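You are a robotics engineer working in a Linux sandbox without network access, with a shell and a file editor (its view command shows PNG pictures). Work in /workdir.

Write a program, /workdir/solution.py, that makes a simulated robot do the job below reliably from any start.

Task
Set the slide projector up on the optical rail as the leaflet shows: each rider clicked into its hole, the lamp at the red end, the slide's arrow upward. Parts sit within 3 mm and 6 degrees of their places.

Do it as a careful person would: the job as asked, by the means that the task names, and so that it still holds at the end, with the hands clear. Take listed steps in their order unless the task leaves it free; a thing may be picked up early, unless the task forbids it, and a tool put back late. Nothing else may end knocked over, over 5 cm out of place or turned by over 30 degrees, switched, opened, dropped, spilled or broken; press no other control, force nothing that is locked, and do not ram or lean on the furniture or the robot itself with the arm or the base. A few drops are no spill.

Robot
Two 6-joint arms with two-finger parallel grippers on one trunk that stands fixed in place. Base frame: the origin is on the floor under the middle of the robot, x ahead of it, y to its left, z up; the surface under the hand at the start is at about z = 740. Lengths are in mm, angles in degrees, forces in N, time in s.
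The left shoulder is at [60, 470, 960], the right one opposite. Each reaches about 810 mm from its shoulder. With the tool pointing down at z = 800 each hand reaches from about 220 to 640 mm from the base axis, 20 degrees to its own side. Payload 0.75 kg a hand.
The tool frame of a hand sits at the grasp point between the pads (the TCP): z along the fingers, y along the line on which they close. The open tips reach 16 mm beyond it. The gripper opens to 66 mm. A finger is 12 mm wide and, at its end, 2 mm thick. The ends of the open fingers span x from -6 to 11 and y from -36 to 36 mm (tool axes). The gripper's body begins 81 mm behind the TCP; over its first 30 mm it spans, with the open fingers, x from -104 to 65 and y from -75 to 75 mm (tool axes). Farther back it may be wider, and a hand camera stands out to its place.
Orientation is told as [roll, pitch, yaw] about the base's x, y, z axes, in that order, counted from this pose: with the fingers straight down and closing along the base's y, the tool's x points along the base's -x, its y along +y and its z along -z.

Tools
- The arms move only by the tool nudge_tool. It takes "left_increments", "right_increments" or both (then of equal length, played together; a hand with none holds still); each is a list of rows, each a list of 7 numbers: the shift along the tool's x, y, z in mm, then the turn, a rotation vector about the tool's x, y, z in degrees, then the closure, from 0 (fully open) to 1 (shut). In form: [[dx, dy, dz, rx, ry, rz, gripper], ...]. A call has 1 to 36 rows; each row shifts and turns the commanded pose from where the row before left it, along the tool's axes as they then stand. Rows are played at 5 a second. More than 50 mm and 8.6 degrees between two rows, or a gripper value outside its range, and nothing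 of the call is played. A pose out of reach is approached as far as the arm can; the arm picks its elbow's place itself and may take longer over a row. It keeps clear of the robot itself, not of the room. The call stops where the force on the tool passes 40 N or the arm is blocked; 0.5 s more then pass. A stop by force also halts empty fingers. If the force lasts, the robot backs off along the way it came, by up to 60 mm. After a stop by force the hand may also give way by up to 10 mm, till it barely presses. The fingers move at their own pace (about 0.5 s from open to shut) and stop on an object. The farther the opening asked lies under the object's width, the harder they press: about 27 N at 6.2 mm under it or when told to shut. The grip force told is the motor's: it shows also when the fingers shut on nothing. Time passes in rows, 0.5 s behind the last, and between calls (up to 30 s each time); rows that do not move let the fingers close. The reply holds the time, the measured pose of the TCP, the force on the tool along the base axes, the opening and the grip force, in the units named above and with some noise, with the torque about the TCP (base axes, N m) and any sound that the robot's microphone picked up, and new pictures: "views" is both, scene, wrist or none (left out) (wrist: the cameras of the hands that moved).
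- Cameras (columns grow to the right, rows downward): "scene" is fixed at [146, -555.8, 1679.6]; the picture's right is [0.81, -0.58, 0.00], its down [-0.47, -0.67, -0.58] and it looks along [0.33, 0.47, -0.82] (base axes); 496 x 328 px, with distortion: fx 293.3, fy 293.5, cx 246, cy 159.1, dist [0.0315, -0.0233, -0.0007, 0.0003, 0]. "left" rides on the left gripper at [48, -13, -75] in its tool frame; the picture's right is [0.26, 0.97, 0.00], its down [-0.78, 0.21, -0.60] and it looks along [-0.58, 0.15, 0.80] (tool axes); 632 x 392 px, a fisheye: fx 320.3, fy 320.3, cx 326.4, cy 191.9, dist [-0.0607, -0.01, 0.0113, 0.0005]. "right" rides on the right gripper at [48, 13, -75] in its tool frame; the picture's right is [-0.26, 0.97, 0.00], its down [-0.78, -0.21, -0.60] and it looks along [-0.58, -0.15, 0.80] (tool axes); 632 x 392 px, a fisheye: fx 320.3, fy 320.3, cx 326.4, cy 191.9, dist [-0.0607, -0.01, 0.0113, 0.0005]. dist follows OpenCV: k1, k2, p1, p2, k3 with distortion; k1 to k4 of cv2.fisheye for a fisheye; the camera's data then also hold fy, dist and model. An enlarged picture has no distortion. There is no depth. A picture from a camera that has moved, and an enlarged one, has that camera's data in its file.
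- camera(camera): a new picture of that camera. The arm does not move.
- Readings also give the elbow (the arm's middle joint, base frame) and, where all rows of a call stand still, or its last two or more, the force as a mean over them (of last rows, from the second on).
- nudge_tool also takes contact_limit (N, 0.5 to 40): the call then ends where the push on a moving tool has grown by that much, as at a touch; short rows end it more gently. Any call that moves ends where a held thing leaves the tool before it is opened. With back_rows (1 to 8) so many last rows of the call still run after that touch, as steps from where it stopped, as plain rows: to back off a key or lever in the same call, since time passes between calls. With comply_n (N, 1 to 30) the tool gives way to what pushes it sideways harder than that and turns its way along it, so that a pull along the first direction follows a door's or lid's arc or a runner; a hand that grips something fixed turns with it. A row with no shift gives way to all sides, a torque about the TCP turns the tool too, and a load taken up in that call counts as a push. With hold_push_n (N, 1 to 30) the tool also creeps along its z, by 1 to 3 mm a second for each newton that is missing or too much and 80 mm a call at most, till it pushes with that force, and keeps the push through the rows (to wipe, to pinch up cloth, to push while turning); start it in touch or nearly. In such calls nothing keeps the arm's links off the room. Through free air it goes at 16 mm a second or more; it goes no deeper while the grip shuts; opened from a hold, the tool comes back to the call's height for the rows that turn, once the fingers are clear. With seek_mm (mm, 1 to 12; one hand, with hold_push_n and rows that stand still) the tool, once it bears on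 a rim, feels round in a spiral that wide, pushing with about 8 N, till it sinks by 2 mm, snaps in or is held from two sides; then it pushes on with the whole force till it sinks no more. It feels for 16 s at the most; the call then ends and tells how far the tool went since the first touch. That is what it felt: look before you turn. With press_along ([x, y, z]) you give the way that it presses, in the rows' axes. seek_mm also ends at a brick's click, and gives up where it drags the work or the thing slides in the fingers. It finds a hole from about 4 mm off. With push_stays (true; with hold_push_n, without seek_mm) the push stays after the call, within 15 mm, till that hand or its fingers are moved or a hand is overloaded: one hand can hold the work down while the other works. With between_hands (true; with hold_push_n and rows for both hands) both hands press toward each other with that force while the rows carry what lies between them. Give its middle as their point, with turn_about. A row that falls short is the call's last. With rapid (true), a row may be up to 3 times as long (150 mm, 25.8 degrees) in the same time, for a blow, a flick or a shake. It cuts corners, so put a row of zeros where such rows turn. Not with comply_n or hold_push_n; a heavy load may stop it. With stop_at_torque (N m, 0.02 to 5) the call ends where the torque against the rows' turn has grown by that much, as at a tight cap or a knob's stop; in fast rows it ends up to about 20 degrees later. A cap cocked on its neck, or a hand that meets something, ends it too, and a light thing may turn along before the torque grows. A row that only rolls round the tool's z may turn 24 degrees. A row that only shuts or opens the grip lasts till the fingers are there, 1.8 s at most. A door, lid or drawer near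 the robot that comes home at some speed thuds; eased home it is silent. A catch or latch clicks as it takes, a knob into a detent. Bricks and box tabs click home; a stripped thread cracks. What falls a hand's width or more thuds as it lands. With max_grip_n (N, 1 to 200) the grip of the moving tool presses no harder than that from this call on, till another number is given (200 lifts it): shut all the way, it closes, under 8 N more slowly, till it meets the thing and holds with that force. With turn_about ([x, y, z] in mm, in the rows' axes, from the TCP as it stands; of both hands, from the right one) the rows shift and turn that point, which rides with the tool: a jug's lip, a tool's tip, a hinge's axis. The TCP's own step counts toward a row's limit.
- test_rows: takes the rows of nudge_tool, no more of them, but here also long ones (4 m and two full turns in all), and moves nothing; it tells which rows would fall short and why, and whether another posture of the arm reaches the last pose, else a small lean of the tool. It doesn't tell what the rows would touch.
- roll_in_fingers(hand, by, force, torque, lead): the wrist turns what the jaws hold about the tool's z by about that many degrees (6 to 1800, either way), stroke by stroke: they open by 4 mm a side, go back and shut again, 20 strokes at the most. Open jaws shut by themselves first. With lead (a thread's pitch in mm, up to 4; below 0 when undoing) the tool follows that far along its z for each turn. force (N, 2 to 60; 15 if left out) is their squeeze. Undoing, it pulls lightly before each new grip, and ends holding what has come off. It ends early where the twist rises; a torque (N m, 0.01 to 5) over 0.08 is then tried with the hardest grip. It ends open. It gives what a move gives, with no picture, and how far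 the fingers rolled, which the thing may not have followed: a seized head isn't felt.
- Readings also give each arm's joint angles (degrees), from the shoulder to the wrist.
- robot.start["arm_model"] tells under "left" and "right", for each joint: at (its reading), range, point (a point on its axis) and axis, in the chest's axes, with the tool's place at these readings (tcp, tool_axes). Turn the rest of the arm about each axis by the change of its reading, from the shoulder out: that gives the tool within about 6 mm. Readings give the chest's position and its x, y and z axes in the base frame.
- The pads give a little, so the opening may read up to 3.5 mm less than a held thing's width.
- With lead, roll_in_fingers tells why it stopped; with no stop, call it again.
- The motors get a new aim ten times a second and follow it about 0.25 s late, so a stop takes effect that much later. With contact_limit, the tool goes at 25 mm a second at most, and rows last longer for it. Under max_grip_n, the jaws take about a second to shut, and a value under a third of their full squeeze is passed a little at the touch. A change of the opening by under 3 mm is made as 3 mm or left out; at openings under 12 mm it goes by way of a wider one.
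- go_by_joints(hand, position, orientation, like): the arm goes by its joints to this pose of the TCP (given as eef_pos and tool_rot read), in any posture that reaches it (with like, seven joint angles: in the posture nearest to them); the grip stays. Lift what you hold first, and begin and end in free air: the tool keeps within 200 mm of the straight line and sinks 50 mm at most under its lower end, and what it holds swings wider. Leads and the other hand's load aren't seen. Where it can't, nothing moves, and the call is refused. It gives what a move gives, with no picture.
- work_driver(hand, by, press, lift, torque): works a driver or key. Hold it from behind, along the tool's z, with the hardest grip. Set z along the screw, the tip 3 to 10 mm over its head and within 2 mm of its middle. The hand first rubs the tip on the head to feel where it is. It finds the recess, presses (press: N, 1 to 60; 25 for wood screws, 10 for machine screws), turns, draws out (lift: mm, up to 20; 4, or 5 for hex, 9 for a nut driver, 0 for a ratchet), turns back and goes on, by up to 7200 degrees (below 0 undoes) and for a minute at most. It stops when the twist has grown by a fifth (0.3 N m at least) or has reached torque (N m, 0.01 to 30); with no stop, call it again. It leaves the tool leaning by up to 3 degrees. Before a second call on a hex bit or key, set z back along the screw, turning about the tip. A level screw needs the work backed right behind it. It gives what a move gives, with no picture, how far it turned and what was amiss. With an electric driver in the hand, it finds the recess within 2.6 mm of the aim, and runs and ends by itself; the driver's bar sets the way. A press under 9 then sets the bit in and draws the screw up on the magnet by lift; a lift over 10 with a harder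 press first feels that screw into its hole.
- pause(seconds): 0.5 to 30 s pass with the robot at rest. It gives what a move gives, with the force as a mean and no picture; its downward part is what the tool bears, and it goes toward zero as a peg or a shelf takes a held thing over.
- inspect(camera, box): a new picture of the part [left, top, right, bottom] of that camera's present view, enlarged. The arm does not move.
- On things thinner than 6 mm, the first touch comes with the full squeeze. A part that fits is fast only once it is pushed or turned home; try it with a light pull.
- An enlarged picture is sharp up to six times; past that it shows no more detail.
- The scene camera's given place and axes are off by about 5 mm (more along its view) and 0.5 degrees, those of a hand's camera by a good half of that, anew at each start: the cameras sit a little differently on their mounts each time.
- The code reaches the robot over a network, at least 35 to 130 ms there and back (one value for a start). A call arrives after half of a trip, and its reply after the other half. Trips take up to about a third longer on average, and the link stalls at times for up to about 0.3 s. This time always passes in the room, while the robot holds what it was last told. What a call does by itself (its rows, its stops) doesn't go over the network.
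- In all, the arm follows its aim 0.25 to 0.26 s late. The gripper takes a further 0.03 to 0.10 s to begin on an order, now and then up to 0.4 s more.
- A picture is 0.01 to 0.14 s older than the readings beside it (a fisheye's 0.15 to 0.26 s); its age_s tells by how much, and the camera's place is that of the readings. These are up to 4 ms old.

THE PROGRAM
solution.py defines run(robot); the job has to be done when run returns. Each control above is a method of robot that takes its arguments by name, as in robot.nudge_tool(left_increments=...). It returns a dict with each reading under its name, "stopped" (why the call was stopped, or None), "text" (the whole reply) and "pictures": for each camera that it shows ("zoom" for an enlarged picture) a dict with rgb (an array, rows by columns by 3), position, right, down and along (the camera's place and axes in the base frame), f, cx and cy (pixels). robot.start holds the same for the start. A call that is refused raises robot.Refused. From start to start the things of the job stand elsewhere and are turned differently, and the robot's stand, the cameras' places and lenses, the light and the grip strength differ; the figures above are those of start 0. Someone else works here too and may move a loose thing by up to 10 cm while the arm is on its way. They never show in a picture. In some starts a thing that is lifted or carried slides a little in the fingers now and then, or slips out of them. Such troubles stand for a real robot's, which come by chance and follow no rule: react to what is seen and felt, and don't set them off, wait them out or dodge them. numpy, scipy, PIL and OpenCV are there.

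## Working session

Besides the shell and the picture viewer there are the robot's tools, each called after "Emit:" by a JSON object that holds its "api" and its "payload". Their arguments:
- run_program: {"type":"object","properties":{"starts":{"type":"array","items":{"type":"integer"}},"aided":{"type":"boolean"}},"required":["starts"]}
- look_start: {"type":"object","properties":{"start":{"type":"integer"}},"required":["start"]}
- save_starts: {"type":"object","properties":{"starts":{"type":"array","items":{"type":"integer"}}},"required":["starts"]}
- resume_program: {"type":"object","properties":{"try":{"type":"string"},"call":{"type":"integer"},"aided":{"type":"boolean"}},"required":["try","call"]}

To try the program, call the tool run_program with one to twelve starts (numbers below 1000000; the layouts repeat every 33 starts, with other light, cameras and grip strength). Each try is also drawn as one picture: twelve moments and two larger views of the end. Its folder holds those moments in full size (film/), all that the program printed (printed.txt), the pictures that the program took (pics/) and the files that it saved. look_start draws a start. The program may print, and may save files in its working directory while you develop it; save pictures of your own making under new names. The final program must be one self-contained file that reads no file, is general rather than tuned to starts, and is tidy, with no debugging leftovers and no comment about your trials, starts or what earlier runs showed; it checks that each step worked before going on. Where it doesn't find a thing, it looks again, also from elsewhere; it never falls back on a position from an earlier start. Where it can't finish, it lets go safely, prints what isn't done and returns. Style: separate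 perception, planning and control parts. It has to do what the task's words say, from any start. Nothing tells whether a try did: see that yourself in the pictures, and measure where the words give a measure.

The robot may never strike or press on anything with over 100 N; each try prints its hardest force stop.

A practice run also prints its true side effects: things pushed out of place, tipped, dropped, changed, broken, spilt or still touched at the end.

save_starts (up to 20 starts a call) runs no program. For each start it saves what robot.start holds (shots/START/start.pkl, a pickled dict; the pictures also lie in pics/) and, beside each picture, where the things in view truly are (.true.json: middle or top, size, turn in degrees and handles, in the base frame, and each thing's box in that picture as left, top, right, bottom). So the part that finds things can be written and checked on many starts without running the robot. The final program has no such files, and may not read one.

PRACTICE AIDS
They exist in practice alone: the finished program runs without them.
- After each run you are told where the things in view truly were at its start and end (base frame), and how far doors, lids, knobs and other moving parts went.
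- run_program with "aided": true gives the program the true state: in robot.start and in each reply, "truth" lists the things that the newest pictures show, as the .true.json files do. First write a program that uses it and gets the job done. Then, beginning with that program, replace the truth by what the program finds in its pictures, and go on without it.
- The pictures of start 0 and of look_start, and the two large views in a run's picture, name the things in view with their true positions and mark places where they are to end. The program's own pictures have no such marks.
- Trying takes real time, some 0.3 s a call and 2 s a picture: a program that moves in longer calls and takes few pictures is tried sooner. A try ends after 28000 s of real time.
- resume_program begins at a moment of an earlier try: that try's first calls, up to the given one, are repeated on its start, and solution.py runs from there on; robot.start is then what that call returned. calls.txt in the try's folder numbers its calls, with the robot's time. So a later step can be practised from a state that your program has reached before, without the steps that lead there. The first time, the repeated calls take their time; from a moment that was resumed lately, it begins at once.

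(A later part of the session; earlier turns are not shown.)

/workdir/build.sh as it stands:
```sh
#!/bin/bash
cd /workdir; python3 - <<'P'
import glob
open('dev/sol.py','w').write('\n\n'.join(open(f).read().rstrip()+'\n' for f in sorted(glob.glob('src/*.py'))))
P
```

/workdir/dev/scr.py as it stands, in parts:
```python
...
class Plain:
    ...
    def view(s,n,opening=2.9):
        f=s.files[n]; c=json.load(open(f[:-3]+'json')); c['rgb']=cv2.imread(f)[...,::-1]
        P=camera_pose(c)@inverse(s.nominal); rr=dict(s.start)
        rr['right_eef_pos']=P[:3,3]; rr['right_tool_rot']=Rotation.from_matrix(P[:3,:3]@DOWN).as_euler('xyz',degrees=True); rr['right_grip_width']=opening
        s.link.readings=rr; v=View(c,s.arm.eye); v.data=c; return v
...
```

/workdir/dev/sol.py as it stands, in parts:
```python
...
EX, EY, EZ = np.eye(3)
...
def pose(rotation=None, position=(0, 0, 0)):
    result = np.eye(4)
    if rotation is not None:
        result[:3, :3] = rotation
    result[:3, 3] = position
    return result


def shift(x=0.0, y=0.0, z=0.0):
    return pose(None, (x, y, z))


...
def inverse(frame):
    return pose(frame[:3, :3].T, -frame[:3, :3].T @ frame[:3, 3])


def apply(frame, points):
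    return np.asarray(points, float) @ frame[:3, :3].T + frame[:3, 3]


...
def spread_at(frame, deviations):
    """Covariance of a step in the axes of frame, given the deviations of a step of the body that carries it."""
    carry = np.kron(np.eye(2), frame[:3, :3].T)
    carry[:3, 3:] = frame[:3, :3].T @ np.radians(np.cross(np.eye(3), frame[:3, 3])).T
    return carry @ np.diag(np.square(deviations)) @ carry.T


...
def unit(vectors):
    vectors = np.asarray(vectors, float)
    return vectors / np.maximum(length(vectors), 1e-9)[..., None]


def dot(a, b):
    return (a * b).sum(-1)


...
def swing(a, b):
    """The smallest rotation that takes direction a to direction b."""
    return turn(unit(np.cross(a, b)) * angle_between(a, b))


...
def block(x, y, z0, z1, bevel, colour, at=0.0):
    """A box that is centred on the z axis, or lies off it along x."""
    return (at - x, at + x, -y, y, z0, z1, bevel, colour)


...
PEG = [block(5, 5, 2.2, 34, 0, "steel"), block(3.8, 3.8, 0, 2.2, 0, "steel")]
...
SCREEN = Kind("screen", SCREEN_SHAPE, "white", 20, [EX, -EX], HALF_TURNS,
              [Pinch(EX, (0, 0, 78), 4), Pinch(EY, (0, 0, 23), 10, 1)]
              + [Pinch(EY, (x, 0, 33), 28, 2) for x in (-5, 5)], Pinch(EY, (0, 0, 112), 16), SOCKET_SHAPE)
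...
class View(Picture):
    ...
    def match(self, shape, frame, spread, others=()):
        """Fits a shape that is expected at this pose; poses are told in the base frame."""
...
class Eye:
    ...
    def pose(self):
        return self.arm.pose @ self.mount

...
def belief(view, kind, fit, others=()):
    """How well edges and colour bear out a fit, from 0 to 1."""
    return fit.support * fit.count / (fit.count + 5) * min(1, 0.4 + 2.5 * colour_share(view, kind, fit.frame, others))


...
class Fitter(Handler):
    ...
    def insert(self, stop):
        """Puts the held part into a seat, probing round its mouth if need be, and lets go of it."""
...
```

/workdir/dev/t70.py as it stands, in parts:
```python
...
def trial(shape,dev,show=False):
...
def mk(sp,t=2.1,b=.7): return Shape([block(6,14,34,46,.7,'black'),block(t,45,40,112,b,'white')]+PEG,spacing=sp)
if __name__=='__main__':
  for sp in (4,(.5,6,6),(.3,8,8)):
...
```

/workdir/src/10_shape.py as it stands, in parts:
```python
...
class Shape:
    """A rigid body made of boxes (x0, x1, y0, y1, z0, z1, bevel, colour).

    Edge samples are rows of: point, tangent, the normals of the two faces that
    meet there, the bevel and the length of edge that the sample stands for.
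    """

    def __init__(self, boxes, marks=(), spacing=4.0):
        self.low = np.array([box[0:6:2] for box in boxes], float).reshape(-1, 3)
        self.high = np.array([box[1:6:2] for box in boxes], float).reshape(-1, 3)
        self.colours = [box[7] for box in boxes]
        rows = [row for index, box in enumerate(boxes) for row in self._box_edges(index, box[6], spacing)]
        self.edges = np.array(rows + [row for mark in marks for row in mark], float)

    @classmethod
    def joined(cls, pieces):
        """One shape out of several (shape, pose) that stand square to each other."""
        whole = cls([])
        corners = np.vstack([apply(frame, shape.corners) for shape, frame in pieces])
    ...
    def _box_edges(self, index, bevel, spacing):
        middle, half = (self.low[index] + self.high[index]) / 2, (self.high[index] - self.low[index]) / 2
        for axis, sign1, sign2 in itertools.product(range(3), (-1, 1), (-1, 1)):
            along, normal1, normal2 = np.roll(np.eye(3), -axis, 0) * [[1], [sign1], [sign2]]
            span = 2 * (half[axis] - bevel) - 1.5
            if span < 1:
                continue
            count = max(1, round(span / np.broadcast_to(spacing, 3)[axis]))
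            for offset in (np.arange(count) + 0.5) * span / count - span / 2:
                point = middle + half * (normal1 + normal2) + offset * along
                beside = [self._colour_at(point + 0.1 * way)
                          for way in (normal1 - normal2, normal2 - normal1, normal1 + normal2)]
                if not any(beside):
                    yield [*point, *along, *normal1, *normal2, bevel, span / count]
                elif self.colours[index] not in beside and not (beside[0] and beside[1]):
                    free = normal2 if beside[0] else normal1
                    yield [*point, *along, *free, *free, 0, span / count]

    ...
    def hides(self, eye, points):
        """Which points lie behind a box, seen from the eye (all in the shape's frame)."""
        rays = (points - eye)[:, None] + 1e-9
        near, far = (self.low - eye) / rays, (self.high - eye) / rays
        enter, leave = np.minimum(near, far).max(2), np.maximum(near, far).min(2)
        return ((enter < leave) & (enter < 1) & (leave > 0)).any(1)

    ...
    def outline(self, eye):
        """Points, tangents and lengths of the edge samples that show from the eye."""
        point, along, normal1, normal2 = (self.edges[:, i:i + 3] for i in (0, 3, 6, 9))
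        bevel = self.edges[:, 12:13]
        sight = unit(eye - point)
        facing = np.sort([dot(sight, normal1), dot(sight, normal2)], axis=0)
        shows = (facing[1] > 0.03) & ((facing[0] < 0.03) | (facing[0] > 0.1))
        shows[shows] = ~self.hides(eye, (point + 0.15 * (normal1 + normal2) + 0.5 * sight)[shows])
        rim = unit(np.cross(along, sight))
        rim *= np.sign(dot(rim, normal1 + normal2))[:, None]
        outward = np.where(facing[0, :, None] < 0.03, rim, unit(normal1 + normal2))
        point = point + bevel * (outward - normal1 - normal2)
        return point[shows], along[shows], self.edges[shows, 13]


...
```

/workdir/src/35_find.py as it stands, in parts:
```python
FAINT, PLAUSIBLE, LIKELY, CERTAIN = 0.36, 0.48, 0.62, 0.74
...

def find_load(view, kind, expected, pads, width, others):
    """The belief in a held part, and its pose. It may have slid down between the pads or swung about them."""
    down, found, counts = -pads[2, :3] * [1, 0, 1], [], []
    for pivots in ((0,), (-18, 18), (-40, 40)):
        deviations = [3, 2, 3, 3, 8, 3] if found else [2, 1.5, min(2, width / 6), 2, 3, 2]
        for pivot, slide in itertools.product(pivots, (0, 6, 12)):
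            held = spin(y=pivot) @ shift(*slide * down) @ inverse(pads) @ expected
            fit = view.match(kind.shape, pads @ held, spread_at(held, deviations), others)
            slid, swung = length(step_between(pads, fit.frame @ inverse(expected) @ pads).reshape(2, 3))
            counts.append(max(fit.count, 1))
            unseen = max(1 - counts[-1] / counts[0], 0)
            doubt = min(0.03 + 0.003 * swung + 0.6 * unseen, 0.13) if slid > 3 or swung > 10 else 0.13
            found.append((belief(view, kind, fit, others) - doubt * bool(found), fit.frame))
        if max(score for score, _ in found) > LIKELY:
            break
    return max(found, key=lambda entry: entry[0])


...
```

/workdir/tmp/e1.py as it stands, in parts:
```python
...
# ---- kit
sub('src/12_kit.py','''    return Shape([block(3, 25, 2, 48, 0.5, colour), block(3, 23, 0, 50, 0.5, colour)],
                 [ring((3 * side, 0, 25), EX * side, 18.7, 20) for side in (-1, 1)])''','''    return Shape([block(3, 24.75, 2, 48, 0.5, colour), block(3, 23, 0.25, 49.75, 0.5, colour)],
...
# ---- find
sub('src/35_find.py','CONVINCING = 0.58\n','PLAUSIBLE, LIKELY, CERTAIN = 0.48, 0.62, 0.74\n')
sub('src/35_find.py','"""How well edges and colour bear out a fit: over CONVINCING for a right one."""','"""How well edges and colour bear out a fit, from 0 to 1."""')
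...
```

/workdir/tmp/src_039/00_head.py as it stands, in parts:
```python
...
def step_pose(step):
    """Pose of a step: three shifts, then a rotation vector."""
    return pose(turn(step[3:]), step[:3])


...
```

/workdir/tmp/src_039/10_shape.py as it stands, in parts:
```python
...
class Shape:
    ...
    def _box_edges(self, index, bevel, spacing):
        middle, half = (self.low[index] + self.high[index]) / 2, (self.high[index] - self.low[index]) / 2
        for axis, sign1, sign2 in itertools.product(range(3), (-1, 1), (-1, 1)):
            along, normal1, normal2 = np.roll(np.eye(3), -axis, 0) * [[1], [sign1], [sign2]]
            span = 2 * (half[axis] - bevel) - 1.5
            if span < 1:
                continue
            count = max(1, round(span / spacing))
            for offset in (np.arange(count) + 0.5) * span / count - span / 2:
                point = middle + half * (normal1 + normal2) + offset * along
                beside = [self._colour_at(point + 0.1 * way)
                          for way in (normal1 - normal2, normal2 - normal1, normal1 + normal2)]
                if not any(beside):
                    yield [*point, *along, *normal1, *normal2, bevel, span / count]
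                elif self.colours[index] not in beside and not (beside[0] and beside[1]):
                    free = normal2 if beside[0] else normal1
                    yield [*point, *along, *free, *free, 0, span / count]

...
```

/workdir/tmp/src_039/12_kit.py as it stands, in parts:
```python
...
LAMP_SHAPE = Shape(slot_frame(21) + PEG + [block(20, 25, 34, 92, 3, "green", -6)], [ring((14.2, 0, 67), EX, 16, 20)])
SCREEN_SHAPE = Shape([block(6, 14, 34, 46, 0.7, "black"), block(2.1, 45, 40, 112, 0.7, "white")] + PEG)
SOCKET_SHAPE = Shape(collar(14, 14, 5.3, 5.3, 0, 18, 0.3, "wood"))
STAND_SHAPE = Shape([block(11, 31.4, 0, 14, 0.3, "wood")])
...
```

View /workdir/tmp/a.png

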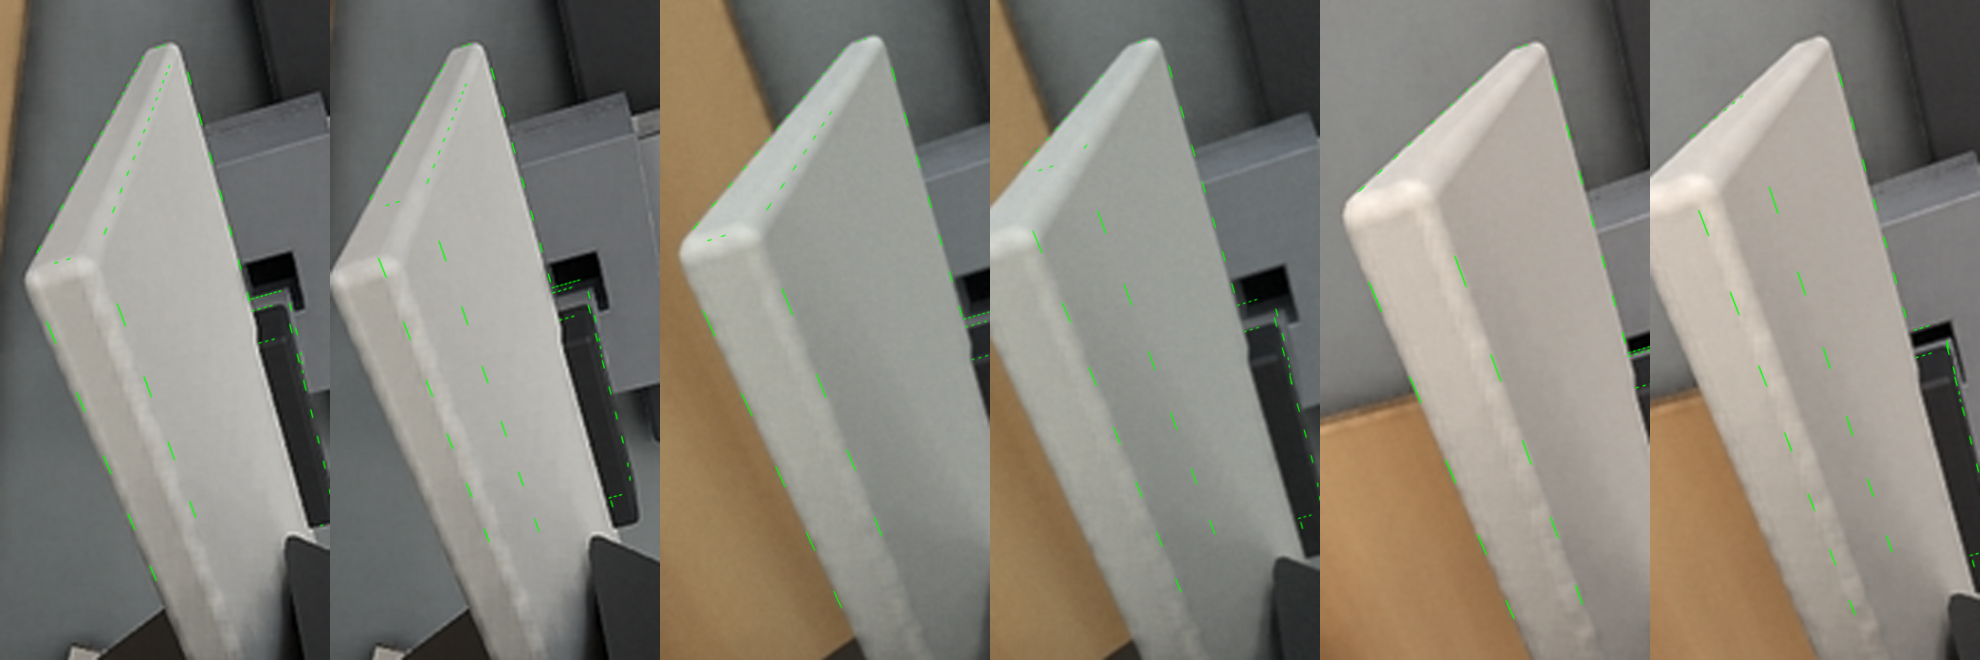

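```bash
cd /workdir; python3 - <<'E'
import sys; sys.path.insert(0,'dev'); from ed import sub
sub('src/10_shape.py','count = max(1, round(span / np.broadcast_to(spacing, 3)[axis]))','count = max(1, round(span / spacing))')
E
./build.sh; cd dev; cat > t72.py <<'E'
from t70 import *
def mk2(k,t=2.1,b=.7):
    s=mk(4,t,b); z=s.edges[:,2]; s.edges=np.repeat(s.edges,1+(k-1)*(z>111),axis=0); return s
for k,dev in eval(sys.argv[1]):
    print(k,dev); trial(mk2(k),dev)
E
(python3 t72.py "[(3,[2,.3,2,.4,3,.4]),(5,[2,.3,2,.4,3,.4])]" > /tmp/o1 &  python3 t72.py "[(5,[2,1.5,.67,2,3,2]),(5,[2,.6,1.5,.8,3,.8])]" > /tmp/o2; wait); cat /tmp/o1 /tmp/o2
```

```text
3 [2, 0.3, 2, 0.4, 3, 0.4]
     526 0.41/60/ 0.7/ 1.6  0.69/39/13.6/-1.8  0.76/39/17.1/-0.6  0.83/47/20.2/ 1.2  0.75/67/25.3/ 0.7  0.80/70/27.1/ 0.6
     528 0.38/67/ 0.6/-1.5  0.73/41/13.6/-2.1  0.76/45/17.7/-0.8  0.67/68/24.4/-2.2  0.71/69/26.1/-2.4  0.71/76/27.7/-0.9
     530 0.41/67/ 0.4/-1.6  0.53/61/13.7/-2.4  0.60/66/17.1/-2.3  0.59/65/19.0/-0.6  0.58/77/24.0/-1.8  0.62/77/26.7/-2.1
     536 0.49/83/ 1.9/ 2.1  0.58/71/14.2/ 1.0  0.59/79/17.9/ 1.3  0.60/73/19.2/ 1.3  0.59/102/22.4/ 2.1  0.63/105/26.3/ 2.6
     538 0.46/83/ 1.5/ 2.0  0.54/77/12.9/ 1.5  0.60/79/17.6/ 1.3  0.61/91/19.8/ 1.7  0.60/96/21.3/ 1.7  0.67/105/26.6/ 2.8
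     541 0.38/63/ 0.7/ 2.1  0.49/51/ 7.8/-1.3  0.52/65/16.4/ 0.8  0.57/70/19.6/ 3.5  0.62/75/23.0/ 3.2  0.62/78/24.8/ 3.3
belief [0.62 0.68 0.79] margin [-0.04  0.    0.04  0.19] z sd 1.15 first [ 0.52  0.1  -0.66 -0.17  0.23] [0.95 0.3  1.22 0.21 0.33]
5 [2, 0.3, 2, 0.4, 3, 0.4]
     526 0.40/79/ 3.7/ 0.3  0.43/91/ 7.5/ 1.9  0.79/101/26.1/-2.6  0.79/103/27.5/-2.0  0.81/119/29.4/-0.5  0.83/119/30.6/-0.6
     528 0.44/96/ 5.6/-2.3  0.48/107/ 7.0/-2.2  0.74/107/27.1/-3.1  0.75/108/28.2/-3.1  0.74/119/30.1/-2.8  0.75/121/31.1/-1.9
     530 0.39/96/ 4.2/-2.3  0.42/108/ 7.9/-2.2  0.58/94/19.3/-1.6  0.66/109/28.2/-3.0  0.72/126/30.8/-0.4  0.72/122/30.8/-3.0
     536 0.47/109/ 4.5/ 1.6  0.47/114/ 8.2/ 2.2  0.51/122/11.0/ 2.8  0.56/137/26.3/ 1.7  0.59/139/28.1/ 1.6  0.60/141/29.4/ 1.6
     538 0.47/112/ 4.8/ 1.6  0.48/113/ 8.2/ 2.2  0.48/121/10.5/ 2.7  0.66/140/27.5/ 2.0  0.66/140/28.3/ 2.0  0.63/141/29.8/ 1.5
     541 0.41/91/ 4.2/ 1.5  0.44/94/ 7.6/ 3.7  0.46/100/ 9.1/ 3.5  0.59/116/25.9/ 2.0  0.58/117/27.1/ 1.9  0.59/124/28.5/ 1.7
belief [0.6  0.72 0.81] margin [-0.03 -0.01  0.    0.24] z sd 1.21 first [ 0.42 -0.01 -0.33 -0.09  0.38] [1.02 0.65 1.42 0.35 0.88]
5 [2, 1.5, 0.67, 2, 3, 2]
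     526 0.55/76/-0.2/-0.0  0.42/91/ 5.9/ 2.3  0.84/56/12.1/ 1.2  0.77/60/18.0/-0.2  0.79/99/25.2/-4.3  0.82/119/30.1/-0.6
     528 0.40/79/-0.2/-1.1  0.35/52/ 6.1/-1.3  0.69/60/12.0/ 0.3  0.71/64/17.9/-2.0  0.70/102/25.5/-3.1  0.76/119/30.1/-2.9
     530 0.44/87/-0.2/-2.6  0.55/52/ 6.1/ 0.3  0.74/66/12.2/-1.5  0.60/103/18.5/-1.5  0.64/118/25.4/-2.7  0.69/121/30.3/-3.0
     536 0.52/48/ 0.2/-0.7  0.70/51/ 6.0/ 1.8  0.69/71/11.9/ 0.6  0.57/104/18.0/ 0.4  0.59/131/24.3/ 0.8  0.61/141/29.6/ 1.5
     538 0.44/103/ 0.1/ 1.0  0.68/64/ 6.4/ 0.5  0.68/76/12.2/ 0.3  0.59/111/17.9/ 0.5  0.60/116/24.9/-1.4  0.64/141/29.6/ 1.5
     541 0.56/38/ 0.2/ 0.6  0.62/50/ 6.0/ 2.3  0.75/66/11.8/ 1.9  0.54/96/17.7/ 1.5  0.65/112/24.3/ 1.0  0.61/123/29.3/ 1.1
belief [0.59 0.71 0.8 ] margin [-0.13 -0.1  -0.05  0.15] z sd 0.56 first [ 0.42 -0.01 -0.33 -0.09  0.38] [1.02 0.65 1.42 0.35 0.88]
5 [2, 0.6, 1.5, 0.8, 3, 0.8]
     526 0.44/83/ 0.6/ 0.9  0.43/90/ 6.6/ 2.1  0.75/59/14.7/ 0.2  0.79/98/25.2/-3.9  0.82/113/28.3/-0.4  0.82/119/30.6/-0.6
     528 0.42/91/ 1.4/-2.3  0.45/107/ 6.6/-2.3  0.40/115/10.0/ 0.1  0.74/102/26.5/-3.1  0.76/108/28.3/-3.1  0.76/119/30.8/-2.9
     530 0.40/94/-0.3/-0.4  0.41/101/ 6.8/-2.3  0.57/92/16.7/-3.8  0.58/96/19.4/-1.5  0.69/122/29.5/-1.4  0.71/121/30.8/-3.0
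     536 0.46/104/ 2.5/ 1.3  0.50/114/ 7.6/ 2.6  0.52/123/11.2/ 2.8  0.59/131/22.5/ 0.8  0.57/138/26.7/ 1.7  0.61/141/30.0/ 1.5
     538 0.47/109/ 2.8/ 1.8  0.48/113/ 7.4/ 2.2  0.49/123/11.2/ 2.8  0.58/134/20.1/ 0.7  0.62/149/28.4/ 2.3  0.60/147/30.2/ 1.6
     541 0.41/83/ 1.3/ 1.3  0.43/94/ 6.1/ 2.7  0.51/95/14.7/ 0.1  0.63/112/23.5/ 1.1  0.63/112/26.1/ 1.0  0.61/123/29.2/ 1.2
belief [0.59 0.73 0.81] margin [-0.04 -0.03 -0.    0.22] z sd 1.12 first [ 0.42 -0.01 -0.33 -0.09  0.38] [1.02 0.65 1.42 0.35 0.88]
```

```bash
cd /workdir/dev; cat > t73.py <<'E'
from t70 import *
class Sil(Shape):
    def outline(self, eye):
        point, along, normal1, normal2 = (self.edges[:, i:i + 3] for i in (0, 3, 6, 9))
        bevel = self.edges[:, 12:13]
        sight = unit(eye - point)
        facing = np.sort([dot(sight, normal1), dot(sight, normal2)], axis=0)
        plate=(abs(point[:,0])<2.2)&((point[:,2]>46.5)|(abs(point[:,1])>14.5))
        shows = (facing[1] > 0.03) & np.where(plate,facing[0]<0.0,(facing[0] < 0.03) | (facing[0] > 0.1))
        shows[shows] = ~self.hides(eye, (point + 0.15 * (normal1 + normal2) + 0.5 * sight)[shows])
        rim = unit(np.cross(along, sight))
        rim *= np.sign(dot(rim, normal1 + normal2))[:, None]
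        outward = np.where(facing[0, :, None] < 0.03, rim, unit(normal1 + normal2))
        point = point + bevel * (outward - normal1 - normal2)
        return point[shows], along[shows], self.edges[shows, 13]
def mk3(k,t=2.1,b=.7):
    s=Sil([block(6,14,34,46,.7,'black'),block(t,45,40,112,b,'white')]+PEG); z=s.edges[:,2]; s.edges=np.repeat(s.edges,1+(k-1)*(z>111),axis=0); return s
if __name__=='__main__':
  for k,dev in eval(sys.argv[1]):
    print(k,dev); trial(mk3(*k),dev)
E
(python3 t73.py "[((1,),[2,.3,2,.4,3,.4]),((4,),[2,.3,2,.4,3,.4])]" > /tmp/o1 &  python3 t73.py "[((4,),[2,1.5,.67,2,3,2]),((4,2.0,.8),[2,.3,2,.4,3,.4])]" > /tmp/o2; wait); cat /tmp/o1 /tmp/o2
```

```text
(1,) [2, 0.3, 2, 0.4, 3, 0.4]
     526 0.39/34/-0.4/ 1.2  0.40/29/ 6.6/-0.3  0.73/28/18.0/ 0.6  0.74/28/20.8/ 0.8  0.74/29/23.5/ 1.2  0.74/20/25.8/ 1.1
     528 0.42/36/ 0.8/-1.9  0.38/40/ 7.1/-1.3  0.61/26/16.7/-3.6  0.72/32/20.7/-1.8  0.71/34/23.8/-0.8  0.74/26/25.6/-1.1
     530 0.46/37/ 1.4/-2.2  0.51/36/ 6.3/-2.3  0.59/34/16.3/-0.8  0.75/33/20.7/-1.6  0.73/32/22.7/-1.9  0.75/37/25.3/-2.4
     536 0.53/47/ 1.6/ 2.1  0.61/40/ 9.5/ 2.0  0.68/40/15.9/ 1.1  0.72/47/20.1/ 1.9  0.79/53/23.9/ 2.2  0.80/53/25.3/ 2.2
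     538 0.53/46/ 2.3/ 2.0  0.61/47/ 9.5/ 2.0  0.69/40/16.0/ 1.1  0.72/48/19.9/ 1.8  0.80/53/23.9/ 2.2  0.81/53/25.1/ 2.2
     541 0.36/36/ 0.4/ 1.9  0.46/35/ 7.6/ 2.6  0.70/30/17.1/ 2.9  0.71/36/19.8/ 2.8  0.74/37/22.2/ 2.7  0.73/39/24.5/ 3.9
belief [0.74 0.77 0.83] margin [-0.06 -0.01  0.01  0.07] z sd 0.82 first [ 0.55 -0.07  0.1  -0.17  0.08] [0.96 0.25 1.03 0.19 0.29]
(4,) [2, 0.3, 2, 0.4, 3, 0.4]
     526 0.34/54/ 0.6/ 1.1  0.37/53/ 6.5/ 1.9  0.57/46/21.3/-2.2  0.84/52/25.5/-1.2  0.83/56/27.9/-1.3  0.83/63/30.8/-0.2
     528 0.41/59/ 0.5/-2.1  0.35/64/ 5.0/-2.1  0.58/65/21.6/-2.5  0.82/62/25.7/-1.8  0.84/65/28.7/-3.0  0.82/69/30.9/-2.3
     530 0.45/61/-1.6/-2.5  0.55/47/12.5/-10.9  0.79/55/22.3/-3.3  0.80/61/25.7/-3.1  0.82/67/27.8/-3.1  0.80/68/30.4/-3.0
     536 0.48/64/ 2.2/ 2.1  0.46/65/ 5.2/ 2.4  0.81/77/23.8/ 1.5  0.83/78/25.7/ 1.6  0.84/79/27.4/ 1.6  0.84/84/29.1/ 1.7
     538 0.45/60/-1.1/ 2.3  0.44/66/ 5.5/ 2.5  0.82/76/23.6/ 1.5  0.84/78/25.6/ 1.5  0.84/80/28.5/ 1.8  0.85/85/29.6/ 1.8
     541 0.29/50/ 0.1/ 3.8  0.42/53/12.1/-8.8  0.80/61/21.9/ 2.0  0.82/62/24.4/ 1.8  0.83/63/26.8/ 1.7  0.84/67/29.2/ 1.6
belief [0.74 0.81 0.86] margin [-0.05 -0.01 -0.    0.04] z sd 0.80 first [ 0.52 -0.1   0.29 -0.07  0.  ] [0.97 0.18 0.93 0.21 0.19]
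(4,) [2, 1.5, 0.67, 2, 3, 2]
     526 0.52/42/-0.0/-1.5  0.67/34/ 6.0/ 1.4  0.62/57/11.7/-1.0  0.61/59/17.5/ 0.6  0.84/53/23.8/ 0.4  0.83/62/29.8/-0.1
     528 0.52/44/ 0.2/-2.8  0.53/53/ 6.2/-0.3  0.64/64/11.9/-2.0  0.63/68/17.7/-1.9  0.81/59/23.9/-1.5  0.83/67/29.6/-2.1
     530 0.60/43/ 0.3/-2.0  0.52/54/ 6.2/-0.2  0.65/58/12.0/-2.8  0.80/53/18.1/-1.9  0.80/60/24.0/-3.0  0.82/68/29.6/-3.1
     536 0.55/51/ 0.2/ 1.0  0.74/53/ 6.4/ 0.5  0.79/60/12.2/ 0.8  0.82/58/17.8/ 1.0  0.82/77/24.0/ 1.5  0.84/85/29.2/ 1.6
     538 0.55/50/ 0.3/ 0.9  0.74/53/ 6.4/ 0.5  0.79/60/12.1/ 0.7  0.83/56/17.7/ 1.0  0.83/77/24.0/ 1.5  0.85/85/29.5/ 1.8
     541 0.57/30/ 0.2/ 0.4  0.74/46/ 5.9/ 2.8  0.79/52/11.8/ 2.7  0.83/48/17.6/ 2.3  0.82/62/23.5/ 1.9  0.85/67/29.4/ 1.5
belief [0.8  0.81 0.86] margin [-0.05 -0.03 -0.02  0.02] z sd 0.11 first [ 0.52 -0.1   0.29 -0.07  0.  ] [0.97 0.18 0.93 0.21 0.19]
(4, 2.0, 0.8) [2, 0.3, 2, 0.4, 3, 0.4]
     526 0.34/54/ 0.6/ 0.9  0.39/53/ 6.5/ 1.9  0.56/47/21.3/-2.0  0.79/57/25.4/-0.8  0.81/61/28.3/ 0.1  0.82/63/30.7/-0.2
     528 0.41/58/ 0.2/-2.3  0.33/63/ 5.2/-2.1  0.59/64/21.5/-2.5  0.82/61/25.7/-1.7  0.83/61/27.7/-2.1  0.81/68/30.9/-2.2
     530 0.46/59/-1.6/-2.5  0.48/47/12.7/-10.0  0.79/56/22.3/-2.4  0.78/60/25.0/-2.7  0.79/66/27.8/-2.8  0.79/66/30.7/-1.6
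     536 0.47/62/ 1.9/ 2.1  0.50/68/ 8.0/ 2.4  0.79/76/23.9/ 1.6  0.81/77/25.7/ 1.6  0.82/79/27.2/ 1.6  0.82/83/29.3/ 1.8
     538 0.44/58/-1.2/ 2.3  0.43/64/ 5.4/ 2.6  0.80/76/23.9/ 1.6  0.81/77/25.6/ 1.5  0.83/79/28.6/ 1.9  0.83/84/29.6/ 1.9
     541 0.29/51/ 0.1/ 3.6  0.37/49/12.0/-8.4  0.76/59/21.6/ 2.0  0.80/62/24.3/ 1.8  0.81/63/26.7/ 1.7  0.83/67/29.2/ 1.7
belief [0.77 0.79 0.86] margin [-0.05 -0.03 -0.02  0.03] z sd 0.79 first [ 0.59 -0.16  0.25 -0.15 -0.13] [0.96 0.25 0.98 0.22 0.23]
```

```bash
cd /workdir; python3 - <<'E'
import sys; sys.path.insert(0,'dev'); from ed import sub
sub('src/10_shape.py','''    meet there, the bevel and the length of edge that the sample stands for.
    """

    def __init__(self, boxes, marks=(), spacing=4.0):
''','''    meet there, the bevel and the length of edge that the sample stands for.
    Without creases, only the edges that make its silhouette are looked for.
    """

    def __init__(self, boxes, marks=(), spacing=4.0, creases=True):
        self.creases = creases
''')
sub('src/10_shape.py','''((facing[0] < 0.03) | (facing[0] > 0.1))''','''((facing[0] < 0.03) | (facing[0] > 0.1) & self.creases)''')
E
./build.sh; cd dev; cat > t74.py <<'E'
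from t70 import *
def mk4(k,t=2.1,b=.7): return Shape([block(6,14,34,46,.7,'black'),block(t,45,40,112,b,'white')]+[block(t,45,110,112,b,'white')]*(k-1)+PEG,creases=False)
def plate(v,shape,held,dev,slides):
    held=pose(swing(held[:3,0]*np.sign(held[1,0]),EY),(0,0,0))@held; held[1,3]=0; down=-v.pads[2,:3]*[1,0,1]; F=[]
    for sl in slides:
        h=shift(*sl*down)@held; f=v.match(shape,v.pads@h,spread_at(h,dev)); F.append((belief(v,SCREEN,f)-.03*(sl!=0),inverse(v.pads)@f.frame))
    return max(F,key=lambda e:e[0])
def trial2(shape,dev,slides,err=0,show=False):
    S=[];B=[]
    for run,held,V in D:
        row=[]; h0=held
        for i,v in enumerate(V[:4] if run!=306 else V):
            b,held=plate(v,shape,shift(z=err*(i==1))@held,dev,slides); row.append([b,*held[:2,3],apply(held,(0,0,78))[2]])
        row=np.array(row); 
        if show or run==306 or abs(row[:,3]-row[0,3]).max()>3: print(run,'  '.join('%.2f %4.1f %4.1f %4.1f |'%tuple(r) for r in row-[0,row[0,1],0,0]))
        if run!=306: S.append(row[1:,1:]-row[0,1:]); B+=list(row[:,0])
    print('belief',np.percentile(B,[0,10,50]),'mean',np.mean(S,0).ravel(),'sd',np.std(S,0).ravel(),flush=True)
if __name__=='__main__':
  for k,dev,sl,err in eval(sys.argv[1]):
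    print(k,dev,sl,err); trial2(mk4(k),dev,sl,err,len(sys.argv)>2)
E
(python3 t74.py "[(4,[2,.25,4,.3,3,.3],(0,8,16,24,32),0)]" 1 > /tmp/o1 &  python3 t74.py "[(4,[2,.25,4,.3,3,.3],(0,8,16,24,32),-5),(4,[2,.25,4,.3,3,.3],(0,8,16,24,32),-12)]" > /tmp/o2; wait); cat /tmp/o1 /tmp/o2
```

```text
4 [2, 0.25, 4, 0.3, 3, 0.3] (0, 8, 16, 24, 32) 0
292 0.88  0.0  0.1 -0.5 |  0.84  0.5 -0.5 -1.2 |  0.85  0.0 -0.1 -0.8 |  0.88 -0.1  0.1 -0.9 |
293 0.86  0.0  0.0 -0.4 |  0.87 -0.0 -0.6 -0.7 |  0.89 -0.1 -0.3 -0.4 |  0.89 -0.5  0.3 -1.2 |
294 0.90  0.0 -0.1 -0.2 |  0.77 -0.2 -0.2  0.8 |  0.86 -0.1 -0.2  0.6 |  0.85 -0.1 -0.4  0.0 |
295 0.89  0.0 -0.3 -0.3 |  0.86  0.2 -0.7 -0.8 |  0.88  0.1 -0.4 -0.3 |  0.89 -0.1 -0.2 -0.6 |
296 0.86  0.0 -0.1 -1.4 |  0.82  0.4 -0.7 -1.8 |  0.85  0.0 -0.5 -1.5 |  0.85 -0.1 -0.4 -1.6 |
297 0.89  0.0 -0.2  1.2 |  0.83  0.2 -0.6  0.7 |  0.86 -0.1 -0.4  0.7 |  0.87  0.4 -0.9  2.1 |
298 0.88  0.0  0.1  0.5 |  0.88 -0.4 -0.5  0.6 |  0.90 -0.0 -0.3  0.5 |  0.89 -0.1 -0.4  0.3 |
300 0.89  0.0 -0.0  0.3 |  0.81  0.2 -0.2 -0.5 |  0.87  0.1 -0.0 -0.2 |  0.88  0.5 -0.6  0.2 |
301 0.86  0.0 -0.2 -0.7 |  0.82  0.4 -0.7 -1.7 |  0.87  0.1 -0.4 -1.2 |  0.87 -0.1 -0.3 -1.4 |
302 0.87  0.0 -0.2 -0.2 |  0.83  0.4 -0.5 -1.3 |  0.85 -0.1 -0.2 -0.8 |  0.83 -0.1 -0.1 -0.7 |
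303 0.89  0.0 -0.1 -1.0 |  0.89 -0.6 -0.6 -1.2 |  0.90  0.2 -0.3 -0.4 |  0.90  0.2 -0.4 -0.2 |
304 0.87  0.0 -0.4  0.3 |  0.79  0.3 -0.5 -0.2 |  0.86  0.1 -0.2  0.1 |  0.86  0.0 -0.4 -0.1 |
305 0.89  0.0  0.0 -0.9 |  0.81  0.5 -0.5 -1.4 |  0.86  0.0 -0.2 -1.4 |  0.88 -0.0 -0.4 -1.1 |
306 0.87  0.0 -0.3  9.5 |  0.81 -2.0 -2.7 33.8 |  0.83 -2.2 -2.9 35.6 |  0.81 -2.5 -1.8 34.5 |  0.85  6.1 -0.8 32.1 |  0.85  6.5 -0.5 32.6 |  0.86  6.3 -0.8 32.4 |  0.85  6.3 -0.3 31.8 |  0.78  6.1 -0.2 32.4 |  0.84  6.4 -0.0 31.8 |  0.86  7.0 -0.9 32.2 |  0.84  9.3 -1.2 32.1 |  0.87  9.2 -0.6 32.1 |  0.89  8.7 -0.1 32.2 |
307 0.88  0.0 -0.1  0.5 |  0.81  0.4 -0.5  0.2 |  0.87  0.1 -0.3  0.4 |  0.87  0.0 -0.5  0.6 |
308 0.89  0.0 -0.1  4.0 |  0.82  0.6 -0.6  3.5 |  0.86  0.2 -0.3  4.1 |  0.89 -0.1 -0.4  3.7 |
309 0.86  0.0 -0.1 -0.1 |  0.84  0.3 -0.6 -0.7 |  0.86 -0.0 -0.3 -0.2 |  0.87 -0.1 -0.3 -0.5 |
310 0.85  0.0 -0.2 -0.5 |  0.87  0.1 -0.1 -0.3 |  0.90  0.0  0.0 -0.5 |  0.91 -0.0  0.1 -0.7 |
311 0.81  0.0  0.0 -0.5 |  0.82  1.5 -0.6  4.0 |  0.89 -0.4 -0.4  4.2 |  0.87 -0.4 -0.8  4.3 |
312 0.90  0.0 -0.1  1.5 |  0.86  1.1 -0.4  1.6 |  0.89  0.0 -0.2  1.7 |  0.90 -0.2 -0.3  1.3 |
313 0.90  0.0  0.2  0.2 |  0.88  0.5 -0.4 -0.3 |  0.89  0.0 -0.2 -0.0 |  0.88 -0.0 -0.1  0.3 |
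314 0.89  0.0 -0.1 -0.9 |  0.84  0.4 -0.6 -1.5 |  0.88  0.0 -0.3 -1.2 |  0.87  0.1 -0.3 -1.3 |
315 0.89  0.0 -0.1 -0.4 |  0.81  0.2 -0.6 -1.2 |  0.87  0.0 -0.2 -0.9 |  0.88 -0.1 -0.2 -1.0 |
belief [0.77 0.82 0.87] mean [ 0.31 -0.42 -0.17  0.01 -0.17  0.09 -0.04 -0.22  0.05] sd [0.44 0.18 1.11 0.11 0.16 1.06 0.2  0.27 1.1 ]
4 [2, 0.25, 4, 0.3, 3, 0.3] (0, 8, 16, 24, 32) -5
306 0.87  0.0 -0.3  9.5 |  0.81 -2.3 -2.7 33.9 |  0.83 -2.2 -2.9 35.7 |  0.81 -2.5 -1.8 34.5 |  0.85  6.1 -0.8 32.1 |  0.86  6.5 -0.5 32.6 |  0.86  6.3 -0.8 32.4 |  0.85  6.3 -0.3 31.8 |  0.78  6.1 -0.2 32.4 |  0.84  6.4 -0.0 31.8 |  0.86  7.0 -0.9 32.2 |  0.84  9.3 -1.2 32.1 |  0.87  9.2 -0.6 32.0 |  0.89  8.7 -0.1 32.2 |
311 0.81  0.0  0.0 -0.5 |  0.84  0.0 -0.6  3.4 |  0.89 -0.4 -0.4  4.2 |  0.87 -0.4 -0.8  4.2 |
belief [0.76 0.82 0.87] mean [ 0.23 -0.43 -0.48  0.01 -0.17  0.07 -0.04 -0.22  0.05] sd [0.34 0.18 1.04 0.11 0.16 1.05 0.2  0.27 1.09]
4 [2, 0.25, 4, 0.3, 3, 0.3] (0, 8, 16, 24, 32) -12
296 0.86  0.0 -0.1 -1.4 |  0.80 -2.5 -2.3 15.6 |  0.84 -4.0 -2.2 15.2 |  0.82 -4.1 -2.3 15.3 |
301 0.86  0.0 -0.2 -0.7 |  0.80 -3.4 -1.9 11.6 |  0.81  1.0 -1.9 14.3 |  0.77  0.9 -1.9 14.8 |
305 0.89  0.0  0.0 -0.9 |  0.80 -1.4 -2.2 11.2 |  0.82  0.1 -2.0 11.8 |  0.74 -2.5 -1.5 13.5 |
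306 0.87  0.0 -0.3  9.5 |  0.81 -2.5 -2.7 33.8 |  0.83 -2.2 -2.9 35.7 |  0.81 -2.5 -1.8 34.5 |  0.85  6.1 -0.8 32.1 |  0.86  6.5 -0.5 32.6 |  0.86  6.2 -0.8 32.4 |  0.85  6.3 -0.3 31.8 |  0.78  6.1 -0.2 32.4 |  0.84  6.4 -0.0 31.8 |  0.86  7.0 -0.9 32.2 |  0.84  9.3 -1.2 32.1 |  0.87  9.2 -0.6 32.1 |  0.89  8.7 -0.1 32.2 |
307 0.88  0.0 -0.1  0.5 |  0.80 -3.6 -2.3 15.6 |  0.82 -4.1 -2.1 16.0 |  0.72 -3.6 -1.8 16.6 |
308 0.89  0.0 -0.1  4.0 |  0.81 -3.3 -2.1 16.6 |  0.82 -2.2 -2.1 18.9 |  0.79  0.7 -1.7 15.9 |
311 0.81  0.0  0.0 -0.5 |  0.83  0.0 -0.6  3.5 |  0.89 -0.4 -0.4  4.2 |  0.87 -0.4 -0.8  4.2 |
belief [0.72 0.8  0.86] mean [-0.43 -0.78  2.92 -0.42 -0.57  3.52 -0.42 -0.55  3.5 ] sd [1.4  0.72 6.09 1.25 0.77 6.31 1.25 0.7  6.34]
```

```bash
cd /workdir; grep -n "^def pose" -A6 src/00_head.py; grep -n "^def swing" -A8 src/00_head.py; python3 - <<'E'
import sys; sys.path.insert(0,'dev'); from ed import sub
sub('src/12_kit.py','''SCREEN_SHAPE = Shape([block(6, 14, 34, 46, 0.7, "black"), block(2.1, 45, 40, 112, 0.7, "white")] + PEG)
''','''SCREEN_BOXES = [block(6, 14, 34, 46, 0.7, "black"), block(2.1, 45, 40, 112, 0.7, "white")] + PEG
SCREEN_SHAPE = Shape(SCREEN_BOXES)
# Seen edge on from close above, the plate's top fills most of the picture, so it counts fourfold.
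SCREEN_EDGE_ON = Shape(SCREEN_BOXES + 3 * [block(2.1, 45, 110, 112, 0.7, "white")], creases=False)
''')
sub('src/35_find.py','''def find_load(view, kind, expected, pads, width, others):
    """The belief in a held part, and its pose. It may have slid down between the pads or swung about them."""
    down, found, counts = -pads[2, :3] * [1, 0, 1], [], []
''','''def find_plate(view, expected, pads, others):
    """The belief in the screen, held by its plate, and its pose.

    It is seen almost edge on, so only its lying flat between the pads tells how far down it is.
    """
    down, held, found = -pads[2, :3] * [1, 0, 1], inverse(pads) @ expected, []
    held = pose(swing(held[:3, 0] * np.sign(held[1, 0]), EY)) @ held
    for slide in (0, -10, 8, 16, 24, 32):
        flat = shift(*slide * down - held[1, 3] * EY) @ held
        fit = view.match(SCREEN_EDGE_ON, pads @ flat, spread_at(flat, [2, 0.25, 4, 0.3, 3, 0.3]), others)
        askew = abs((inverse(pads) @ fit.frame)[1, 3])
        found.append((belief(view, SCREEN, fit, others) - 0.03 * bool(found) - 0.05 * askew, fit.frame))
    return max(found, key=lambda entry: entry[0])


def find_load(view, kind, expected, pads, width, others):
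    """The belief in a held part, and its pose. It may have slid down between the pads or swung about them."""
    if kind is SCREEN and width < 6 and (plate := find_plate(view, expected, pads, others))[0] > LIKELY:
        return plate
    down, found, counts = -pads[2, :3] * [1, 0, 1], [], []
''')
E
./build.sh; cd dev; cat > t75.py <<'E'
from t70 import *
def trial3(err,show=False):
    S=[];B=[]
    for run,held,V in D:
        row=[]
        for i,v in enumerate(V if run!=303 else V[:5]):
            b,F=find_plate(v,v.pads@step_pose(np.array(err)*(i==1))@held,v.pads,[]); held=inverse(v.pads)@F; row.append([b,*held[:2,3],apply(held,(0,0,78))[2]])
        row=np.array(row); 
        if show or run==306 or abs(row[:,3]-row[0,3]).max()>3 or abs(row[:,1]-row[0,1]).max()>1.2 or row[:,0].min()<.7: print(run,' '.join('%.2f %4.1f %4.1f %4.1f |'%tuple(r) for r in row-[0,row[0,1],0,0]))
        if run!=306: S.append(row[1:4,1:]-row[0,1:]); B+=list(row[:,0])
    print('belief',np.percentile(B,[0,10,50]),'mean',np.mean(S,0).ravel(),'sd',np.std(S,0).ravel(),flush=True)
for err in eval(sys.argv[1]):
    print(err); trial3(err)
E
(python3 t75.py "[[0]*6,[0,0,-12,0,0,0],[0,0,13,0,0,0]]" > /tmp/o1 &  python3 t75.py "[[0,0,-20,0,0,0],[0,0,0,0,8,0],[0,0,0,0,-8,0]]" > /tmp/o2; wait); cat /tmp/o1 /tmp/o2
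```

```text
31:def pose(rotation=None, position=(0, 0, 0)):
32-    result = np.eye(4)
33-    if rotation is not None:
34-        result[:3, :3] = rotation
35-    result[:3, 3] = position
36-    return result
37-
106:def swing(a, b):
107-    """The smallest rotation that takes direction a to direction b."""
108-    return turn(unit(np.cross(a, b)) * angle_between(a, b))
[0, 0, 0, 0, 0, 0]
306 0.85  0.0 -0.3  9.5 | 0.67 -2.0 -2.7 33.8 | 0.69 -2.2 -2.9 35.6 | 0.72 -2.5 -1.8 34.5 | 0.81  6.1 -0.8 32.1 | 0.83  6.5 -0.5 32.6 | 0.82  6.3 -0.8 32.4 | 0.84  6.3 -0.3 31.8 | 0.77  6.1 -0.2 32.4 | 0.84  6.4 -0.0 31.8 | 0.81  7.0 -0.9 32.2 | 0.78  9.3 -1.2 32.1 | 0.84  9.2 -0.6 32.1 | 0.88  8.7 -0.1 32.2 |
311 0.80  0.0  0.0 -0.5 | 0.79  1.5 -0.6  4.0 | 0.88 -0.4 -0.4  4.2 | 0.84 -0.4 -0.8  4.3 |
belief [0.77 0.79 0.85] mean [ 0.31 -0.42 -0.2   0.01 -0.17  0.06 -0.04 -0.22  0.05] sd [0.44 0.18 1.09 0.11 0.16 1.05 0.2  0.27 1.1 ]
[0, 0, -12, 0, 0, 0]
306 0.85  0.0 -0.3  9.5 | 0.67 -2.2 -2.7 33.1 | 0.69 -2.2 -2.9 35.6 | 0.72 -2.5 -1.8 34.5 | 0.81  6.1 -0.8 32.1 | 0.83  6.5 -0.5 32.6 | 0.82  6.3 -0.8 32.4 | 0.84  6.3 -0.3 31.8 | 0.77  6.1 -0.2 32.4 | 0.84  6.4 -0.0 31.8 | 0.81  7.0 -0.9 32.2 | 0.78  9.3 -1.2 32.1 | 0.84  9.2 -0.6 32.1 | 0.88  8.7 -0.1 32.2 |
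311 0.80  0.0  0.0 -0.5 | 0.80  0.0 -0.6  3.5 | 0.88 -0.4 -0.4  4.2 | 0.84 -0.4 -0.8  4.2 |
belief [0.72 0.77 0.85] mean [ 0.33 -0.4  -0.41  0.01 -0.17  0.05 -0.04 -0.22  0.05] sd [0.31 0.2  1.1  0.11 0.16 1.04 0.2  0.27 1.09]
[0, 0, 13, 0, 0, 0]
306 0.85  0.0 -0.3  9.5 | 0.68 -1.7 -2.7 33.6 | 0.69 -2.2 -2.9 35.6 | 0.72 -2.5 -1.8 34.5 | 0.81  6.1 -0.8 32.1 | 0.83  6.5 -0.5 32.6 | 0.82  6.3 -0.8 32.4 | 0.84  6.3 -0.3 31.8 | 0.77  6.1 -0.2 32.4 | 0.84  6.4 -0.0 31.8 | 0.81  7.0 -0.9 32.2 | 0.78  9.3 -1.2 32.1 | 0.84  9.2 -0.6 32.0 | 0.88  8.7 -0.1 32.2 |
311 0.80  0.0  0.0 -0.5 | 0.81 -0.0 -0.6  3.5 | 0.88 -0.4 -0.4  4.2 | 0.84 -0.4 -0.8  4.2 |
belief [0.72 0.77 0.85] mean [ 0.21 -0.42 -0.01  0.01 -0.17  0.09 -0.04 -0.22  0.05] sd [0.37 0.17 1.   0.11 0.16 1.05 0.2  0.27 1.09]
[0, 0, -20, 0, 0, 0]
303 0.89  0.0 -0.1 -1.0 | 0.83  2.2 -0.2 -1.9 | 0.88  0.2 -0.3 -0.4 | 0.88  0.2 -0.4 -0.2 | 0.85 -0.0 -0.3 -1.9 |
306 0.85  0.0 -0.3  9.5 | 0.67 -2.1 -2.7 32.2 | 0.69 -2.2 -2.9 35.5 | 0.72 -2.5 -1.8 34.5 | 0.81  6.1 -0.8 32.1 | 0.83  6.5 -0.5 32.6 | 0.82  6.2 -0.8 32.4 | 0.84  6.3 -0.3 31.8 | 0.77  6.1 -0.2 32.4 | 0.84  6.4 -0.0 31.9 | 0.81  7.0 -0.9 32.2 | 0.78  9.3 -1.2 32.1 | 0.84  9.2 -0.6 32.1 | 0.88  8.7 -0.1 32.2 |
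311 0.80  0.0  0.0 -0.5 | 0.80  0.0 -0.6  3.4 | 0.88 -0.4 -0.4  4.2 | 0.84 -0.4 -0.8  4.2 |
belief [0.72 0.77 0.85] mean [ 0.45 -0.41 -0.34  0.01 -0.17  0.06 -0.04 -0.22  0.05] sd [0.45 0.19 1.07 0.11 0.16 1.04 0.2  0.27 1.09]
[0, 0, 0, 0, 8, 0]
297 0.87  0.0 -0.2  1.2 | 0.74  2.3 -0.6  1.5 | 0.85 -0.0 -0.4  0.8 | 0.82  0.4 -0.9  2.1 |
298 0.88  0.0  0.1  0.5 | 0.75  2.0 -0.5  0.7 | 0.89 -0.0 -0.3  0.5 | 0.87 -0.1 -0.4  0.3 |
301 0.84  0.0 -0.2 -0.7 | 0.71  5.1 -0.7 -0.6 | 0.85  0.1 -0.3 -1.1 | 0.85 -0.1 -0.3 -1.4 |
302 0.86  0.0 -0.2 -0.2 | 0.78  2.1 -0.4 -0.4 | 0.84 -0.1 -0.2 -0.8 | 0.83 -0.1 -0.1 -0.7 |
303 0.89  0.0 -0.1 -1.0 | 0.84  2.4 -0.5 -1.0 | 0.88  0.2 -0.3 -0.3 | 0.88  0.2 -0.4 -0.2 | 0.85 -0.0 -0.3 -1.9 |
304 0.85  0.0 -0.4  0.3 | 0.63  5.4 -0.5  1.4 | 0.85  0.1 -0.2  0.1 | 0.83  0.0 -0.4 -0.1 |
306 0.85  0.0 -0.3  9.5 | 0.66  6.2 -2.8 35.6 | 0.69 -2.2 -2.9 35.8 | 0.72 -2.5 -1.8 34.5 | 0.81  6.1 -0.8 32.1 | 0.83  6.5 -0.5 32.6 | 0.82  6.2 -0.8 32.4 | 0.84  6.3 -0.3 31.8 | 0.77  6.1 -0.2 32.4 | 0.84  6.4 -0.0 31.8 | 0.81  7.0 -0.9 32.2 | 0.78  9.3 -1.2 32.1 | 0.84  9.2 -0.6 32.1 | 0.88  8.7 -0.1 32.2 |
308 0.89  0.0 -0.1  4.0 | 0.68 -3.1 -2.2 16.8 | 0.82  0.2 -0.3  4.3 | 0.87 -0.1 -0.4  3.7 |
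309 0.85  0.0 -0.1 -0.1 | 0.69  5.6 -0.6  0.5 | 0.84  0.0 -0.3 -0.1 | 0.85 -0.1 -0.3 -0.5 |
311 0.80  0.0  0.0 -0.5 | 0.72  3.8 -0.6  4.5 | 0.88 -0.3 -0.4  4.2 | 0.84 -0.4 -0.8  4.3 |
312 0.90  0.0 -0.1  1.5 | 0.78  4.3 -0.5  1.6 | 0.88  0.0 -0.2  1.7 | 0.88 -0.2 -0.3  1.3 |
313 0.89  0.0  0.2  0.2 | 0.83  2.2 -0.4  0.0 | 0.88  0.0 -0.2  0.0 | 0.88 -0.0 -0.1  0.3 |
belief [0.63 0.78 0.85] mean [ 1.62 -0.48  0.75  0.02 -0.17  0.09 -0.04 -0.22  0.05] sd [2.09 0.39 2.87 0.11 0.16 1.05 0.2  0.27 1.1 ]
[0, 0, 0, 0, -8, 0]
306 0.85  0.0 -0.3  9.5 | 0.67 -3.7 -2.6 32.7 | 0.67 -2.4 -2.8 34.5 | 0.72 -2.6 -1.8 34.3 | 0.81  6.1 -0.8 32.1 | 0.83  6.5 -0.5 32.6 | 0.82  6.2 -0.8 32.4 | 0.84  6.3 -0.3 31.8 | 0.77  6.1 -0.2 32.4 | 0.84  6.4 -0.0 31.8 | 0.81  7.0 -0.9 32.2 | 0.78  9.3 -1.2 32.1 | 0.84  9.2 -0.6 32.1 | 0.88  8.7 -0.1 32.2 |
311 0.80  0.0  0.0 -0.5 | 0.83 -1.0 -0.6  3.0 | 0.88 -0.4 -0.4  4.1 | 0.84 -0.4 -0.8  4.2 |
312 0.90  0.0 -0.1  1.5 | 0.72 -7.4 -0.3 -1.5 | 0.88 -0.1 -0.3  1.4 | 0.88 -0.2 -0.3  1.3 |
313 0.89  0.0  0.2  0.2 | 0.75 -5.9 -0.3 -2.9 | 0.88  0.0 -0.2 -0.2 | 0.88 -0.0 -0.1  0.3 |
belief [0.72 0.79 0.85] mean [-0.73 -0.42 -0.58  0.01 -0.17  0.01 -0.04 -0.22  0.04] sd [1.93 0.18 1.19 0.11 0.16 1.03 0.2  0.27 1.09]
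```

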